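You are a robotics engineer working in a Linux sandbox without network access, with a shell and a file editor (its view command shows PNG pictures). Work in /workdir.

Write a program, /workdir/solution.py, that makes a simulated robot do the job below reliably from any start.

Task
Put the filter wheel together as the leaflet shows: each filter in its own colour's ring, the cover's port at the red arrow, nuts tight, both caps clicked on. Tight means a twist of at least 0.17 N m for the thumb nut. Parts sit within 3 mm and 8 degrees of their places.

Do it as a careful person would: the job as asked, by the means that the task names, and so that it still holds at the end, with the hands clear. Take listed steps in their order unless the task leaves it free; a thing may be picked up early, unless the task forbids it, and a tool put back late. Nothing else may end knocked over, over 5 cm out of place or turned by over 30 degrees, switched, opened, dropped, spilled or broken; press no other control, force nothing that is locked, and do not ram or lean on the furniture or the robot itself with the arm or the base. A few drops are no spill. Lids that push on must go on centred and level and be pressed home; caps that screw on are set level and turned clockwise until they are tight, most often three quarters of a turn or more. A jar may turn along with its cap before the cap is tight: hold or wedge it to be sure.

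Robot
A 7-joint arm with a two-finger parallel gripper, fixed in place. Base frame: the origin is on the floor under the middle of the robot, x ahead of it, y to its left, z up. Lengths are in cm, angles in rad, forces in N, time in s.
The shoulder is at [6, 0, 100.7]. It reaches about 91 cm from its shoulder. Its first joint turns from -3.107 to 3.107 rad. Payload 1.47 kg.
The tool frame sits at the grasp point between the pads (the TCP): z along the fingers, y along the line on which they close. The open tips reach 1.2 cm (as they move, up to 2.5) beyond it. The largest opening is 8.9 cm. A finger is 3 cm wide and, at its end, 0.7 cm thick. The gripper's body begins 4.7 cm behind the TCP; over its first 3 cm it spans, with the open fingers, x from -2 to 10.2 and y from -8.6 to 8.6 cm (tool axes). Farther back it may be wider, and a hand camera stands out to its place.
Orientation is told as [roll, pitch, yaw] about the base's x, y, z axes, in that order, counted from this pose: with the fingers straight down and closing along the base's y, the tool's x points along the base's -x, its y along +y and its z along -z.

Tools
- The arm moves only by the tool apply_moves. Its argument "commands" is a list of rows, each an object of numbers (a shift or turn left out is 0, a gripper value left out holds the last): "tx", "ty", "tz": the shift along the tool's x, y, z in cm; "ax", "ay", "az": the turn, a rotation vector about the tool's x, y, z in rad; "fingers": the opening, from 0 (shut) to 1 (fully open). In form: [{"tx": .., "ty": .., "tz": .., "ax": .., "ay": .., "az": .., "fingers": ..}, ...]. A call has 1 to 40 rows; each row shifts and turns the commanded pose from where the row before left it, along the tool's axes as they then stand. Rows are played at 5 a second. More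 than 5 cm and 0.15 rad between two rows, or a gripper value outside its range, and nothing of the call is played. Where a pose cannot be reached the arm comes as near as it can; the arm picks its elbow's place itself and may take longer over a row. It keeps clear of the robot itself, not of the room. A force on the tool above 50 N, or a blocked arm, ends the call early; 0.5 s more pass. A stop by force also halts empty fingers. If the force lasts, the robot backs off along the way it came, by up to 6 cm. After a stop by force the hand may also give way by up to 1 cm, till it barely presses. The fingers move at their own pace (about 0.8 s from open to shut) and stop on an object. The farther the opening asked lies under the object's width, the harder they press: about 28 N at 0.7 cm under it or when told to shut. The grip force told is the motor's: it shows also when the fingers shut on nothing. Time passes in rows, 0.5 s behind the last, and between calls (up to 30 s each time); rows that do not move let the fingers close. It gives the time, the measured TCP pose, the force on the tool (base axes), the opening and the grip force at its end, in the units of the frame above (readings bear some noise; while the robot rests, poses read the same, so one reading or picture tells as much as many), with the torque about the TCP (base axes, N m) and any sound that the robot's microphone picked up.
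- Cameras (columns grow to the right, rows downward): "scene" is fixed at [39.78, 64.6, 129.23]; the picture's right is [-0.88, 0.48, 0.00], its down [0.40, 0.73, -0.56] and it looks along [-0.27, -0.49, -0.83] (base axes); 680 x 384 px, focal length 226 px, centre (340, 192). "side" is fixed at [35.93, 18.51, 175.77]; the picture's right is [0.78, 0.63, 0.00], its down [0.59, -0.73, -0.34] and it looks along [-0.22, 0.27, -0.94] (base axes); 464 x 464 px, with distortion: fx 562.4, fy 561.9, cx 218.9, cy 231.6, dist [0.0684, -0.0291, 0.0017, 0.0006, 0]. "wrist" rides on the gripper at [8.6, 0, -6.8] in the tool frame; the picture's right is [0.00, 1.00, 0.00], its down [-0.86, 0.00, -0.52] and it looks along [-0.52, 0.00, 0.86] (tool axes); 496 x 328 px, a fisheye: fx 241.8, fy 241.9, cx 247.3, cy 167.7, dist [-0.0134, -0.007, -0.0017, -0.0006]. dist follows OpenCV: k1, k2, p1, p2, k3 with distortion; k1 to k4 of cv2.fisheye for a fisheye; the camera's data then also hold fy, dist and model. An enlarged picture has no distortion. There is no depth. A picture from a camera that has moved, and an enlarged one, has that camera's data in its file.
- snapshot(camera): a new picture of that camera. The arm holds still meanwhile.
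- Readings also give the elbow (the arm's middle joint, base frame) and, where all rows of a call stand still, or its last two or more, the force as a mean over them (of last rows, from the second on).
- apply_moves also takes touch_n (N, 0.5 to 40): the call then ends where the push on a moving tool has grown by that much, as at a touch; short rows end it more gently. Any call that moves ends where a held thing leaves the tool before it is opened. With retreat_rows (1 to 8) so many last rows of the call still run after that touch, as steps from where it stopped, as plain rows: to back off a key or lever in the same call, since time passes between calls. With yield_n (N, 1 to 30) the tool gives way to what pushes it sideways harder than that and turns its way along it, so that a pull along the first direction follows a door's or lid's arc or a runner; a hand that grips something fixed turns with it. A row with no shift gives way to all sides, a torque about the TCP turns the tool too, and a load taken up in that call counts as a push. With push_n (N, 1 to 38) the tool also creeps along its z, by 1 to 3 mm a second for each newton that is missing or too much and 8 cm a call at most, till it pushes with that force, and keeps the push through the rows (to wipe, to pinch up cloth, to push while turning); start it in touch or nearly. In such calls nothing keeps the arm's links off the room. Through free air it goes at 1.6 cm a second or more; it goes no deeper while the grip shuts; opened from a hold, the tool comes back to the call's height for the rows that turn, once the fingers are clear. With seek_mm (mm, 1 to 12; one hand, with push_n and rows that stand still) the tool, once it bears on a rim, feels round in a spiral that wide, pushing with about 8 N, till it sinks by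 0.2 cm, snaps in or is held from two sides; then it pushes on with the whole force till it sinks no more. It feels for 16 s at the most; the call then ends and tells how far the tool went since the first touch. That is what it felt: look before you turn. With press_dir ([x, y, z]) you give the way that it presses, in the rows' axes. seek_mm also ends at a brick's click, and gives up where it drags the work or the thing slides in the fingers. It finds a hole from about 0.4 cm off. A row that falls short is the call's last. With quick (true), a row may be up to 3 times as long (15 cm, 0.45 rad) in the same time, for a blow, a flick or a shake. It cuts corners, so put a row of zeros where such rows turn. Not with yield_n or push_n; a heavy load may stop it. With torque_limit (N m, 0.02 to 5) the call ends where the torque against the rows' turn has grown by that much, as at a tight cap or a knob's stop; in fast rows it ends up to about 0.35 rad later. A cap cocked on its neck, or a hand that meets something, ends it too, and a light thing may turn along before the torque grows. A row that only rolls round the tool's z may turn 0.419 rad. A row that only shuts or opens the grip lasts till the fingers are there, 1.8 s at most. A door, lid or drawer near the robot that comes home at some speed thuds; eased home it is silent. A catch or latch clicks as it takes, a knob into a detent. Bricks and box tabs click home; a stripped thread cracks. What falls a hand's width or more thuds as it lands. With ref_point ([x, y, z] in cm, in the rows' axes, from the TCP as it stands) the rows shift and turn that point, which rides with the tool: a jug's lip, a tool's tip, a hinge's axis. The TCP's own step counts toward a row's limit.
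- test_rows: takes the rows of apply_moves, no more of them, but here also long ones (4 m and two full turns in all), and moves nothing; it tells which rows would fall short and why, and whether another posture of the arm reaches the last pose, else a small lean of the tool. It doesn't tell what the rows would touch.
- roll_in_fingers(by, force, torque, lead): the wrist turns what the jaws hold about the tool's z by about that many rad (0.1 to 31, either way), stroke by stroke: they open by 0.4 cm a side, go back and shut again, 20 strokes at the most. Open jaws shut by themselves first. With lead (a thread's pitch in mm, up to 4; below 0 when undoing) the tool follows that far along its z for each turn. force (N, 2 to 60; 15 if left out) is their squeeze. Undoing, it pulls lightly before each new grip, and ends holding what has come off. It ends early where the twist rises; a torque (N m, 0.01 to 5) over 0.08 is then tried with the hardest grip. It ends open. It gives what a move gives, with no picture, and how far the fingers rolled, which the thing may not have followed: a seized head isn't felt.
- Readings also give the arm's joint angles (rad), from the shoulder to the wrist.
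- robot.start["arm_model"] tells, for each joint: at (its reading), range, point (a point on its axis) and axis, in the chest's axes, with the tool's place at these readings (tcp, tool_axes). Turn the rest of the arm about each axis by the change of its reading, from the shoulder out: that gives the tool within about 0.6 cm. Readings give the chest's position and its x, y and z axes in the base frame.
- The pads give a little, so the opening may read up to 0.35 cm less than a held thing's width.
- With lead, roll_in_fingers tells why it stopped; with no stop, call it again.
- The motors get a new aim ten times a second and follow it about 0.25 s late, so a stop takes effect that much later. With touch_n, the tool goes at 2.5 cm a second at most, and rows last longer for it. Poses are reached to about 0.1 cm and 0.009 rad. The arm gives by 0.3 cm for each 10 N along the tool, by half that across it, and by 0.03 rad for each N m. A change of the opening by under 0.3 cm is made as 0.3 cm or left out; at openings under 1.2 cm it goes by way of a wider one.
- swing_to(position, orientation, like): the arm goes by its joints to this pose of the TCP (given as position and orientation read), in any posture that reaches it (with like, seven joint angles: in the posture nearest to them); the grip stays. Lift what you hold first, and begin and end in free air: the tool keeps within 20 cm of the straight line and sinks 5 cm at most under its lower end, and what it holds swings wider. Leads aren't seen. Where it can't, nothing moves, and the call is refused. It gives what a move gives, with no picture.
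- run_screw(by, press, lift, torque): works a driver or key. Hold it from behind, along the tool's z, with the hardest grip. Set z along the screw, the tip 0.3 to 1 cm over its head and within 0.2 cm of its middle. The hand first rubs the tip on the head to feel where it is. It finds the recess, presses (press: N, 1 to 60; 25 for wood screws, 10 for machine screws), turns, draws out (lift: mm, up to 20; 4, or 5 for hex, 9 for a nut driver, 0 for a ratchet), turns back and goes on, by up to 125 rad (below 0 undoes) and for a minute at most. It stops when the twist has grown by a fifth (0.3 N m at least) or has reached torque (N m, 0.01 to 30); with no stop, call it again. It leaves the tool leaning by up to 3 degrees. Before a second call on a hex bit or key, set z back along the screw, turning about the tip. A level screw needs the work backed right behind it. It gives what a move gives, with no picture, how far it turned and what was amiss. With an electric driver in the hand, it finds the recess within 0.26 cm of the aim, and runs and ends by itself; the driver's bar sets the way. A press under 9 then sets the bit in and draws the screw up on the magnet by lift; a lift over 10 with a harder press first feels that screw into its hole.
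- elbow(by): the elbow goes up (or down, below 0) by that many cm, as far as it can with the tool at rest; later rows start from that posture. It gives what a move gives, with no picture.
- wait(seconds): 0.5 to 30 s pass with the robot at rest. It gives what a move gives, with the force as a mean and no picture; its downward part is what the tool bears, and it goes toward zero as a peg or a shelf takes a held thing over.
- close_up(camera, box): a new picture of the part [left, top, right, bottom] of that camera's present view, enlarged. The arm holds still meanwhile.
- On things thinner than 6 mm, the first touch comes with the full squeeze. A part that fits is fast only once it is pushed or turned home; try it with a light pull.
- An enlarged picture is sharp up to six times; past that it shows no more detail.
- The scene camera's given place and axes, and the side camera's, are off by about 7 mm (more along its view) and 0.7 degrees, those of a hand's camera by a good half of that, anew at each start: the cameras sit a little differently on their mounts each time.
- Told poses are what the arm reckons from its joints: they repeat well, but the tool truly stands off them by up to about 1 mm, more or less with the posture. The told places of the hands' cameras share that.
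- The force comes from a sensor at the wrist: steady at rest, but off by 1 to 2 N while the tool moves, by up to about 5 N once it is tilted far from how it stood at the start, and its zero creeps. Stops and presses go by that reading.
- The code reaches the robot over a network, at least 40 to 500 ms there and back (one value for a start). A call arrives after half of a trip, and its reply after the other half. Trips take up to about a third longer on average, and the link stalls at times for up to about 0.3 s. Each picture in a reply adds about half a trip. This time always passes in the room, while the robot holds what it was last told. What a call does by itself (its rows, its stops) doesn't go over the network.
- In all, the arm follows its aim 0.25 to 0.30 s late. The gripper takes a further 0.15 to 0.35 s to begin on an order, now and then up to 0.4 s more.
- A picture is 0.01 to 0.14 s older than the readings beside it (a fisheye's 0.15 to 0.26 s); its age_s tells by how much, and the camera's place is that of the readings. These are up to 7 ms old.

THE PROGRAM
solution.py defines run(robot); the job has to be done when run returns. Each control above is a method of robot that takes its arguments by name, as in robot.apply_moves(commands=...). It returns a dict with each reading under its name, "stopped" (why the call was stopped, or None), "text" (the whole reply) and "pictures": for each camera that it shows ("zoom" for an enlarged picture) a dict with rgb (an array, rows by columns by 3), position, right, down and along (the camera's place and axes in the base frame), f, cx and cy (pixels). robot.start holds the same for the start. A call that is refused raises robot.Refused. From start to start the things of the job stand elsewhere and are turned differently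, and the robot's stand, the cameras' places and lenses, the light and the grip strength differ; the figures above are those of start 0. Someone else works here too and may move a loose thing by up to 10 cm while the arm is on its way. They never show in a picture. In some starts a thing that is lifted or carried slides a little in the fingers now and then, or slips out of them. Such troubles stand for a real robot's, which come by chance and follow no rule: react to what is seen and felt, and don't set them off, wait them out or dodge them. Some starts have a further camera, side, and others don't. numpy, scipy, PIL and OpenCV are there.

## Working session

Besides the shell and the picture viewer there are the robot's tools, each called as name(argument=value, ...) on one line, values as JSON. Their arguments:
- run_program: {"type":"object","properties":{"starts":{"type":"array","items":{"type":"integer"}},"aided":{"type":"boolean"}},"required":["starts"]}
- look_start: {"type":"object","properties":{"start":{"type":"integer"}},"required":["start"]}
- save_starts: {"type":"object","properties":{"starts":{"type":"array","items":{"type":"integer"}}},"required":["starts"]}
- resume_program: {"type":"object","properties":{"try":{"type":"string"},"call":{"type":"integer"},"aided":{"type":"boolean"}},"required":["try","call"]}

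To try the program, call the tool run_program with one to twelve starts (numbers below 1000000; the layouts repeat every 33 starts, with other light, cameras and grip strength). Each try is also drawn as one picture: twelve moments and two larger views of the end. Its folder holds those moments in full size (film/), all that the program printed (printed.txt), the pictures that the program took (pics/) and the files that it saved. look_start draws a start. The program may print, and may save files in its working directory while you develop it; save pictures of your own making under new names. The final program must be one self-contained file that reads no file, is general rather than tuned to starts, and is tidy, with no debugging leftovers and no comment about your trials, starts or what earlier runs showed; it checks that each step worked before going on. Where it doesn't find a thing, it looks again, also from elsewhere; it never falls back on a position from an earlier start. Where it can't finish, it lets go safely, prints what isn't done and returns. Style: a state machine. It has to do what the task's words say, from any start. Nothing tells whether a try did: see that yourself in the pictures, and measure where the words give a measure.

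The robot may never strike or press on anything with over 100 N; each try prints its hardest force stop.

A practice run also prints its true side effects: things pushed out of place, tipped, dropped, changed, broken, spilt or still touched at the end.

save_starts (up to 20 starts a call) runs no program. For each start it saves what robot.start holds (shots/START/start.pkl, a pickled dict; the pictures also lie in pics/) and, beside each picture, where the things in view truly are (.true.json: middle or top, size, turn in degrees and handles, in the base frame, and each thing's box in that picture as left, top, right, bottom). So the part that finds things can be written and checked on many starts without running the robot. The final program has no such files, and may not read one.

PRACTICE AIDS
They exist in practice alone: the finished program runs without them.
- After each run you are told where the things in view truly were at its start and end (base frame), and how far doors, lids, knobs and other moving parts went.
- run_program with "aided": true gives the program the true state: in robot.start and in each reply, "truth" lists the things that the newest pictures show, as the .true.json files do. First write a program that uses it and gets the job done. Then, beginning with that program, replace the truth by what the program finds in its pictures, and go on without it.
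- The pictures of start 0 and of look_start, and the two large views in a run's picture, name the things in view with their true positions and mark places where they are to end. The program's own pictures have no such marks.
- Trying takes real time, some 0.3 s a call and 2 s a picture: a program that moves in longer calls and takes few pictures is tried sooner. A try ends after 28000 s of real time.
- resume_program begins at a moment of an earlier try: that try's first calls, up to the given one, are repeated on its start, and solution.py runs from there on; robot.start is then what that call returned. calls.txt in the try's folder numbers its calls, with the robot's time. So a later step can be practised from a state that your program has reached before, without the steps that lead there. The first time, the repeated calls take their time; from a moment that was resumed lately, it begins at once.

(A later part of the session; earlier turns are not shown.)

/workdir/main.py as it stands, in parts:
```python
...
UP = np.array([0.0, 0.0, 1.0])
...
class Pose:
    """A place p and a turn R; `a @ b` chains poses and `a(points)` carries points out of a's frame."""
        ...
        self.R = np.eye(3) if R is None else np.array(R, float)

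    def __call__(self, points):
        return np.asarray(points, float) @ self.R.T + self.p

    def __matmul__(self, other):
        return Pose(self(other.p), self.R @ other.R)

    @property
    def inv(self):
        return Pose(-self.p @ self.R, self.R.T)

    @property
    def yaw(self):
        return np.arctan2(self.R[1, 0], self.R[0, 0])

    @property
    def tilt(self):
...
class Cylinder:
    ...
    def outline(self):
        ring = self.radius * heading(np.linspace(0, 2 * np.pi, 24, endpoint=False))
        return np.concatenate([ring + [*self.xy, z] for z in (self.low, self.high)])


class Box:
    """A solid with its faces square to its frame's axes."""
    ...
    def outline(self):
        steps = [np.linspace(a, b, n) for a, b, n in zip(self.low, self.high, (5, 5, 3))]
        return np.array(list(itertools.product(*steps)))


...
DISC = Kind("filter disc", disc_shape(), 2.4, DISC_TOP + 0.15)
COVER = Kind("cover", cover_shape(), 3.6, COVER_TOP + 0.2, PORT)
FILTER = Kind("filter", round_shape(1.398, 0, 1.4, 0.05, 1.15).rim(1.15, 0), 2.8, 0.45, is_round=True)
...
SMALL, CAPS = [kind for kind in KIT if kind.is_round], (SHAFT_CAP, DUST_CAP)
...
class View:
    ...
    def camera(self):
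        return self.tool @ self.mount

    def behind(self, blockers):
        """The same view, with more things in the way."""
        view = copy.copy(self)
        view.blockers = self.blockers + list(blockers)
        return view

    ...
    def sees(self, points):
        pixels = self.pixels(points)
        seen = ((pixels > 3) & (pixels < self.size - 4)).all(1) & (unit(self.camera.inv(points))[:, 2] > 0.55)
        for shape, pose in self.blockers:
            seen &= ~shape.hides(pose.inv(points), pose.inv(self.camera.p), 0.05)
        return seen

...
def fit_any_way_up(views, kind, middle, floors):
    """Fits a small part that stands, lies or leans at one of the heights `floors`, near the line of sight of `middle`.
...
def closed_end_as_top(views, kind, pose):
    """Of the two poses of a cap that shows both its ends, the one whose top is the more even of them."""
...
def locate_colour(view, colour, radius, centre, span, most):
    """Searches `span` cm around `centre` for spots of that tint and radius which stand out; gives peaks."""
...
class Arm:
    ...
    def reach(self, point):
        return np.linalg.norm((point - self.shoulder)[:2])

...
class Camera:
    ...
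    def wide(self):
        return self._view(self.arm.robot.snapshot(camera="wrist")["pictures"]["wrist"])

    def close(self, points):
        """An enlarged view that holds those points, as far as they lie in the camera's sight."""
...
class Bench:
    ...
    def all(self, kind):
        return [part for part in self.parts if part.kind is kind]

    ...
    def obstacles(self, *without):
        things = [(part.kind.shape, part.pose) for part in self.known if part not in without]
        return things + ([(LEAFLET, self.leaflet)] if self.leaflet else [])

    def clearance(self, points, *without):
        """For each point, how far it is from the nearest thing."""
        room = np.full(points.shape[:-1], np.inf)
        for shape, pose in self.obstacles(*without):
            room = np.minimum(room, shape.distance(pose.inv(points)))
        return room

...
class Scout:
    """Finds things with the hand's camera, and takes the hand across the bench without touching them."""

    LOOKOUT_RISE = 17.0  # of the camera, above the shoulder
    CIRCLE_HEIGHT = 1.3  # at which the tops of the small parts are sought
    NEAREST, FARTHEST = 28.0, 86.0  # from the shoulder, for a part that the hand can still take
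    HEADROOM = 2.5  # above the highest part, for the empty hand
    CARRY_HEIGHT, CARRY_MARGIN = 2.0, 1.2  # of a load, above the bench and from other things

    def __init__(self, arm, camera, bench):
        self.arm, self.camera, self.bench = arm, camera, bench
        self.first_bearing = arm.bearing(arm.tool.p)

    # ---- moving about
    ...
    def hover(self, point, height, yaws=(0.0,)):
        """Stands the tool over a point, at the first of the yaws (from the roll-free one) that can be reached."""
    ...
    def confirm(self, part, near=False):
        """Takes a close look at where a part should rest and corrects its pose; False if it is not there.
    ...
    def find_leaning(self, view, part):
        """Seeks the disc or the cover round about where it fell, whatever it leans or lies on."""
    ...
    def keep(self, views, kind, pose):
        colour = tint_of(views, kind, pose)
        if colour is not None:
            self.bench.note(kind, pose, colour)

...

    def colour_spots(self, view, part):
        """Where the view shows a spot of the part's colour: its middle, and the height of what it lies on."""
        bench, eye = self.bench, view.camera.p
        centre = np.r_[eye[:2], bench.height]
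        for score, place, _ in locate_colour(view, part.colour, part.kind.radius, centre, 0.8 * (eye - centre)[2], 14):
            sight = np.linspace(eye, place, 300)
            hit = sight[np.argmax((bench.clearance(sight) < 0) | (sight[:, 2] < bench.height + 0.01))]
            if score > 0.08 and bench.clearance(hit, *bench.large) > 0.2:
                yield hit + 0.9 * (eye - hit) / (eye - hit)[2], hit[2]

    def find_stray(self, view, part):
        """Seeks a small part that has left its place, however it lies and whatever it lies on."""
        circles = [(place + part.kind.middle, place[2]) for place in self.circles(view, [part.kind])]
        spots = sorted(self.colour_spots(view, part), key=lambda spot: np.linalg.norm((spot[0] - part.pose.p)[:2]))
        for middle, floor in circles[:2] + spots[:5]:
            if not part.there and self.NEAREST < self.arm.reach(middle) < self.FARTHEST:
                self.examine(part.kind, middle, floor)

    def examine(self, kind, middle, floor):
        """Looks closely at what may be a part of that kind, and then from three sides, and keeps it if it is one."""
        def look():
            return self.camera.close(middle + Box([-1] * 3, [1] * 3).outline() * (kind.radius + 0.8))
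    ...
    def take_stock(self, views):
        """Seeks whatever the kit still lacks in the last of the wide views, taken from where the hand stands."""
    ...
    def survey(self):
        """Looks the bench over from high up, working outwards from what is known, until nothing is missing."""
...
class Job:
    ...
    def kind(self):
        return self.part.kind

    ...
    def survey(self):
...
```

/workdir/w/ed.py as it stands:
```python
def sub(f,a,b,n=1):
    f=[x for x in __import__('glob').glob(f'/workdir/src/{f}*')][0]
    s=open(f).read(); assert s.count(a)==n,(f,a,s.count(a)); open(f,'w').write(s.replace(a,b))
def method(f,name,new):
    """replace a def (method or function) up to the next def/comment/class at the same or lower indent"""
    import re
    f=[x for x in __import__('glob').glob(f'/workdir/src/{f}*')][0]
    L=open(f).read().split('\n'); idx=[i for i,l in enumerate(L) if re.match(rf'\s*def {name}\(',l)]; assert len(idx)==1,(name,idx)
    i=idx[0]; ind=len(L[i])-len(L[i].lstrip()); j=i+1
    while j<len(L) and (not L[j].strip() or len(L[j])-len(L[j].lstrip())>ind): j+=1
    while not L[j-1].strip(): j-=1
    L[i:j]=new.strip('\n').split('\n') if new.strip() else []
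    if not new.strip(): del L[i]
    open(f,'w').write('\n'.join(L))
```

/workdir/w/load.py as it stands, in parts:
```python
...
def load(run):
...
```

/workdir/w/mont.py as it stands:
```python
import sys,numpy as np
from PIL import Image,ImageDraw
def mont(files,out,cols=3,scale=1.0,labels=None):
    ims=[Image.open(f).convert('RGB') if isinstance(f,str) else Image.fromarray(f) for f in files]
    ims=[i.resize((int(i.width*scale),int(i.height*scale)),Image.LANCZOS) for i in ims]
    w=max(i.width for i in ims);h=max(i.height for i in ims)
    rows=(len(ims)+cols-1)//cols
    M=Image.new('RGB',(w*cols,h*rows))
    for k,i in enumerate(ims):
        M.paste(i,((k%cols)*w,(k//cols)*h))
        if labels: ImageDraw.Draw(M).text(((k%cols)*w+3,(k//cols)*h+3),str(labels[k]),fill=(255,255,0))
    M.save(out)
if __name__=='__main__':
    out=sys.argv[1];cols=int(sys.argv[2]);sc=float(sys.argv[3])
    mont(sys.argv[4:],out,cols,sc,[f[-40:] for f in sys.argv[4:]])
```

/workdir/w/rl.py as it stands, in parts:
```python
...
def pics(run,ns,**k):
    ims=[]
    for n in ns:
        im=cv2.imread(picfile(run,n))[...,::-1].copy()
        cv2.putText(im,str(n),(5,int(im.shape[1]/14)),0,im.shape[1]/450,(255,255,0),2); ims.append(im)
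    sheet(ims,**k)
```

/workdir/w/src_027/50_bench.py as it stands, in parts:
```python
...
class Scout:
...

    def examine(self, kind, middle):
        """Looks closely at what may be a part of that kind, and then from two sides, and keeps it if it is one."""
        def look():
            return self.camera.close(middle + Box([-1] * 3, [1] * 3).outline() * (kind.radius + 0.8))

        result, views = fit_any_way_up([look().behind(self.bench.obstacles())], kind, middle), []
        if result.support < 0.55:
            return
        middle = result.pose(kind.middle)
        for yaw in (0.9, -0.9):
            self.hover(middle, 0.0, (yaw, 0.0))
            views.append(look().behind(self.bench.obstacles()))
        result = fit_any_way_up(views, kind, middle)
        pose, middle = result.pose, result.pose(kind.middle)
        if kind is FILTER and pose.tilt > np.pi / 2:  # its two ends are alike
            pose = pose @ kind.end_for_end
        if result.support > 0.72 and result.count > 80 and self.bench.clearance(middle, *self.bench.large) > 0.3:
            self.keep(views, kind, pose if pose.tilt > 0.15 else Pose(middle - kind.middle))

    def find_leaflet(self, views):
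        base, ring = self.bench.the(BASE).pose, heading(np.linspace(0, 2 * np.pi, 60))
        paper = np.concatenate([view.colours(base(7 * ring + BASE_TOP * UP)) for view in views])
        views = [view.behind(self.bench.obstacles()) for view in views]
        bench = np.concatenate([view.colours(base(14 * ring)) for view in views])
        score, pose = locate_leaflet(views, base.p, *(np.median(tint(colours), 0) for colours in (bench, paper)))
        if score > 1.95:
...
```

```bash
cd /workdir; cat w/ev2_3.txt; ps aux | grep ev2 | head -5; python3 - <<'E'
import pickle
X=pickle.load(open('/workdir/w/exams.pkl','rb')); print(sum(len(x['ns'])>1 for x in X))
E
```

```text
pos 98 old good 84 new good 97 time 21.18159115520017
0 #89 shaft cap True off 0.1 | old s=0.89 d=0.1 t=179 | new s=0.99 n=166 d=0.1 t=0
1 #112 shaft cap True off 0.1 | old s=0.86 d=0.1 t=180 | new s=0.99 n=167 d=0.1 t=0
3 #158 shaft cap True off 0.1 | old s=0.87 d=0.1 t=180 | new s=1.00 n=166 d=0.1 t=0
5 #204 shaft cap True off 0.1 | old s=0.89 d=0.1 t=180 | new s=1.00 n=167 d=0.1 t=0
17 #410 dust cap True off 1.8 | old s=0.20 d=2.3 t=92 | new s=0.91 n=241 d=0.1 t=0
50 #119 shaft cap True off 0.4 | old s=0.53 d=0.5 t=33 | new s=0.92 n=278 d=0.2 t=0
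50 #161 shaft cap True off 0.2 | old s=0.44 d=0.9 t=4 | new s=0.90 n=270 d=0.1 t=0
50 #245 shaft cap True off 0.1 | old s=0.53 d=1.0 t=137 | new s=0.91 n=272 d=0.1 t=0
51 #614 shaft cap True off 0.2 | old s=0.55 d=1.1 t=177 | new s=0.51 n=249 d=1.1 t=180
51 #694 shaft cap True off 0.2 | old s=0.57 d=0.5 t=1 | new s=1.00 n=240 d=0.0 t=0
51 #729 shaft cap True off 0.6 | old s=0.56 d=0.6 t=1 | new s=0.58 n=173 d=0.6 t=176
53 #137 dust cap True off 1.3 | old s=0.38 d=1.2 t=1 | new s=0.86 n=311 d=0.2 t=0
61 #89 filter True off 0.3 | old s=0.53 d=0.2 t=87 | new s=0.80 n=261 d=0.2 t=1
61 #102 filter True off 2.2 | old s=0.34 d=2.3 t=0 | new s=0.80 n=258 d=0.2 t=0
61 #115 filter True off 0.2 | old s=0.51 d=0.2 t=86 | new s=0.84 n=254 d=0.2 t=1
64 #103 filter True off 0.9 | old s=0.44 d=0.1 t=33 | new s=0.97 n=346 d=0.1 t=0
68 #201 dust cap True off 0.8 | old s=0.28 d=0.4 t=141 | new s=0.90 n=247 d=0.1 t=0
68 #211 dust cap True off 2.1 | old s=0.21 d=2.6 t=101 | new s=0.84 n=211 d=0.1 t=1
68 #226 dust cap True off 1.6 | old s=0.22 d=1.2 t=140 | new s=0.83 n=248 d=0.1 t=1
87 #258 filter True off 1.1 | old s=0.34 d=2.5 t=23 | new s=0.49 n=354 d=0.4 t=3
neg 18 old [0.49 0.49 0.43 0.42 0.38 0.36 0.33 0.32 0.31 0.3  0.29 0.26 0.26 0.23 0.21 0.18 0.17 0.13] new [(60, 183, np.float64(0.88), 239, np.float64(0.1)), (51, 640, np.float64(0.79), 108, np.float64(26.1)), (17, 438, np.float64(0.48), 246, np.float64(15.8)), (50, 174, np.float64(0.48), 346, np.float64(1.1)), (66, 187, np.float64(0.48), 289, np.float64(27.9)), (17, 474, np.float64(0.46), 257, np.float64(15.8)), (18, 69, np.float64(0.45), 366, np.float64(25.6)), (51, 625, np.float64(0.44), 206, np.float64(9.1)), (50, 151, np.float64(0.43), 256, np.float64(9.5)), (33, 204, np.float64(0.4), 248, np.float64(12.9)), (70, 172, np.float64(0.39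), 289, np.float64(4.1)), (60, 193, np.float64(0.38), 388, np.float64(4.1)), (87, 287, np.float64(0.38), 374, np.float64(6.5)), (77, 165, np.float64(0.37), 430, np.float64(17.6)), (33, 193, np.float64(0.37), 409, np.float64(8.6)), (69, 131, np.float64(0.36), 390, np.float64(8.2)), (77, 150, np.float64(0.34), 428, np.float64(17.6)), (87, 268, np.float64(0.33), 326, np.float64(16.5))]

real	21m19.371s
user	40m43.681s
sys	0m2.093s
agent    11781  0.0  0.0   4320  2684 ?        S    00:32   0:00 grep ev2
174
```

```bash
cd /workdir && python3 - <<'E'
exec(open('/workdir/w/rl.py').read())
R=pickle.load(open('/workdir/w/ev2_3.pkl','rb'))
for k in ('shaft cap','filter','thumb nut','dust cap'):
    print(k,sorted(r[9] for r in R if r[3] and r[2]==k)[:8],sorted(round(float(r[8]),2) for r in R if r[3] and r[2]==k)[:8])
pics('029_start9',[637,640,643,646],cols=4,w=330)
E
```

```text
shaft cap [166, 166, 167, 167, 167, 173, 192, 209] [0.51, 0.58, 0.9, 0.91, 0.92, 0.92, 0.93, 0.93]
filter [254, 258, 261, 312, 342, 346, 347, 354] [0.49, 0.8, 0.8, 0.84, 0.9, 0.92, 0.94, 0.96]
thumb nut [250, 291, 368, 368, 368, 369, 372, 372] [0.84, 0.84, 0.88, 0.9, 0.9, 0.9, 0.91, 0.91]
dust cap [211, 225, 233, 241, 242, 242, 242, 243] [0.81, 0.82, 0.82, 0.82, 0.83, 0.83, 0.84, 0.84]
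```

View /workdir/w/a.png

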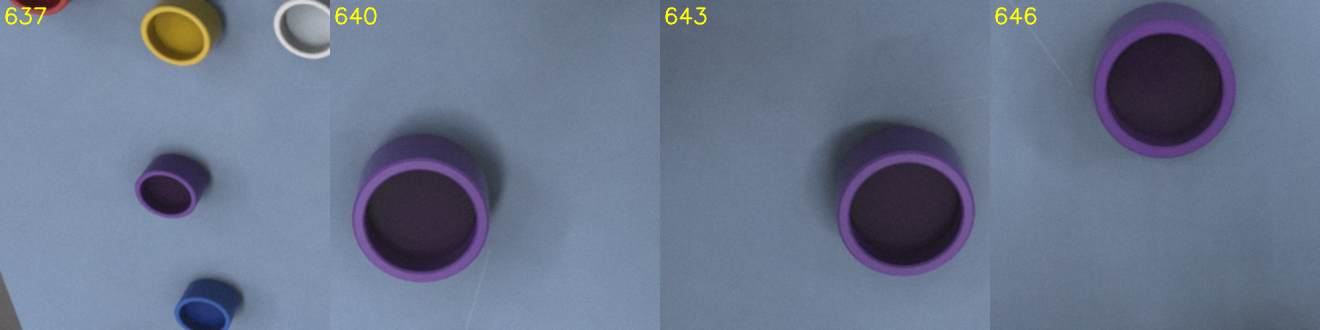

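```bash
cd /workdir && python3 - <<'E'
exec(open('/workdir/w/ed.py').read())
sub('50','''    @property
    def top(self):''','''    def sight_end(self, eye, place):
        """Where the line from `eye` to a place on the bench first meets something."""
        sight = np.linspace(eye, place, 300)
        return sight[np.argmax((self.clearance(sight) < 0) | (sight[:, 2] < self.height + 0.01))]

    def floors(self, height, offsets):
        """Heights near the one given on which a part may rest; close to the bench, there is only that."""
        heights = height + offsets
        return heights[heights > self.height - 0.3] if height > self.height + 0.5 else np.array([self.height])

    @property
    def top(self):''')
method('50','colour_spots','''
    def colour_spots(self, view, part):
        """Where the view shows a spot of the part's colour, as the middle of a part that would lie there."""
        bench, eye = self.bench, view.camera.p
        centre = np.r_[eye[:2], bench.height]
        for score, place, _ in locate_colour(view, part.colour, part.kind.radius, centre, 0.8 * (eye - centre)[2], 14):
            end = bench.sight_end(eye, place)
            if score > 0.08 and bench.clearance(end, *bench.large) > 0.2:
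                yield end + self.MIDDLE_HEIGHT * (eye - end) / (eye - end)[2]
''')
method('50','find_stray','''
    def find_stray(self, view, part):
        """Seeks a small part that has left its place, however it lies and whatever it lies on."""
        last, lift = np.r_[part.pose.p[:2], self.bench.height], self.MIDDLE_HEIGHT * UP
        circles = [place + lift for place in self.circles(view, [part.kind])]
        spots = sorted(self.colour_spots(view, part), key=lambda spot: np.linalg.norm((spot - last)[:2]))
        below = self.bench.sight_end(last + 20 * UP, last) + lift
        for middle in circles[:2] + spots[:2] + [below] + spots[2:5]:
            if not part.there and view.sees(middle[None])[0] and self.NEAREST < self.arm.reach(middle) < self.FARTHEST:
                self.examine(part.kind, middle)
''')
method('50','examine','''
    def examine(self, kind, middle):
        """Looks closely at what may be a part of that kind, and then from three sides, and keeps it if it is one."""
        def look(margin):
            view = self.camera.close(middle + Box([-1] * 3, [1] * 3).outline() * (kind.radius + margin))
            return view.behind(self.bench.obstacles())

        floors = self.bench.floors(middle[2] - self.MIDDLE_HEIGHT, np.arange(0, -3, -0.5))
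        result, views = fit_any_way_up([look(1.8)], kind, middle, floors), []
        if result.support < 0.5:
            return
        middle = result.pose(kind.middle)
        for yaw in (2.0, 0.0, -2.0):
            self.hover(middle, 0.0, (yaw, yaw / 2, 0.0))
            views.append(look(0.8))
        floors = self.bench.floors(result.pose(kind.outline)[:, 2].min(), np.linspace(-1.2, 1.2, 7))
        result = fit_any_way_up(views, kind, middle, floors)
        pose, middle = result.pose, result.pose(kind.middle)
        if kind is FILTER and pose.tilt > np.pi / 2:  # its two ends are alike
            pose = pose @ kind.end_for_end
        if kind in CAPS:
            pose = closed_end_as_top(views, kind, pose)
        if result.support > 0.62 and result.count > 130 and self.bench.clearance(middle, *self.bench.large) > 0.3:
            self.keep(views, kind, pose if pose.tilt > 0.15 else Pose(middle - kind.middle))
''')
sub('50','''    NEAREST, FARTHEST =''','''    MIDDLE_HEIGHT = 0.9  # of a small part above what it lies on, whichever way up
    NEAREST, FARTHEST =''')
method('50','seek','''
    def confirm_neighbours(self, view, place):
        """Makes sure of the loose small parts in view round a place, since a falling part may knock them aside."""
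        for part in self.bench.known:
            if part.kind.is_round and not part.mounted and np.linalg.norm((part.pose.p - place)[:2]) < 20:
                if view.behind(self.bench.obstacles(part)).sees(part.pose(part.kind.outline)).all():
                    self.confirm(part)

    def seek(self, part):
        """Seeks a missing part around its last place, from three sides, and then all over the bench."""
        for yaw in (0.0, 1.6, -1.6):
            self.hover(np.r_[part.pose.p[:2], self.bench.height], 26.0, (yaw, 0.0))
            view = self.camera.wide()
            if yaw and part.kind.is_round:
                self.confirm_neighbours(view, part.pose.p)
            self.take_stock([view])
            if not part.there and part.kind in (DISC, COVER):
                self.find_leaning(view, part)
            if part.there:
                return True
        self.survey()
        return part.there
''')
E
cat src/*.py > main.py; awk 'length>120' main.py; grep -n "examine\|fit_any_way_up" main.py; cat w/devp.sh w/dev.sh
```

```text
581:def fit_any_way_up(views, kind, middle, floors):
1294:                self.examine(part.kind, middle)
1296:    def examine(self, kind, middle):
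1303:        result, views = fit_any_way_up([look(1.8)], kind, middle, floors), []
1311:        result = fit_any_way_up(views, kind, middle, floors)
#!/bin/sh
# usage: w/devp.sh planfile ["resume"]
cd /workdir; cat src/*.py > main.py; { cat main.py w/tail.py w/prov.py $1; echo "RESUME=${2:-None}"; } > solution.py; cp solution.py w/devmain.py; python3 -c "import solution"
#!/bin/sh
# usage: w/dev.sh ["('018_start0',123)"]
cd /workdir; cat src/*.py > main.py; { cat main.py w/tail.py; echo "RESUME=${1:-None}"; } > solution.py; cp solution.py w/devmain.py; python3 -c "import solution"
```

```bash
cd /workdir && cat > w/plan031.py <<'E'
CAP=3000
PLAN={}
F=lambda *n:[f'filter {k}' for k in n]
PLAN[3]=dict(steps=['shaft','dust'],gym=1)
PLAN[9]=dict(steps=['disc']+F(1,2,3),drops={'filter 1':(.85,),'filter 2':(1,),'filter 3':(.92,)})
PLAN[11]=dict(steps=['disc','shaft']+F(1,2,3,4),drops={'filter 2':(.8,),'filter 3':(.95,),'filter 4':(.88,)})
PLAN[15]=dict(steps=['disc','cover','thumb nut 2','dust'],drops={'thumb nut 2':(.7,),'dust cap':(1,)})
PLAN[18]=dict(steps=['disc','cover','thumb nut 1','dust'],drops={'thumb nut 1':(.85,.95)})
PLAN[19]=dict(steps=['disc','shaft']+F(1,2,3,4),drops={'shaft cap':(.3,),'filter 1':(.25,),'filter 2':(.45,),'filter 3':(.6,),'filter 4':(.35,)})
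PLAN[20]=dict(steps=['disc']+F(3,4,5,6),drops={'filter 3':(.5,),'filter 4':(.3,),'filter 5':(.65,),'filter 6':(.4,)})
PLAN[21]=dict(steps=['disc','cover','thumb nut','dust'],drops={'thumb nut 1':(.35,),'thumb nut 2':(.55,),'dust cap':(.4,.6)})
PLAN[22]=dict(steps=['disc','shaft']+F(1,2,3),drops={'filter 1':(.97,),'filter 2':(.9,),'filter 3':(.8,)})
PLAN[23]=dict(steps=['disc','shaft']+F(4,5,6),drops={'shaft cap':(.55,),'filter 4':(.93,),'filter 5':(.75,),'filter 6':(1,)})
PLAN[24]=dict(steps=['disc','cover','dust'],drops={'dust cap':(.95,1,.88)})
PLAN[25]=dict(steps=['disc']+F(1,2,5,6),drops={'filter 1':(.15,),'filter 2':(.55,),'filter 5':(.7,),'filter 6':(.82,)})
E
sh w/devp.sh w/plan031.py
```

```text
(no output)
```

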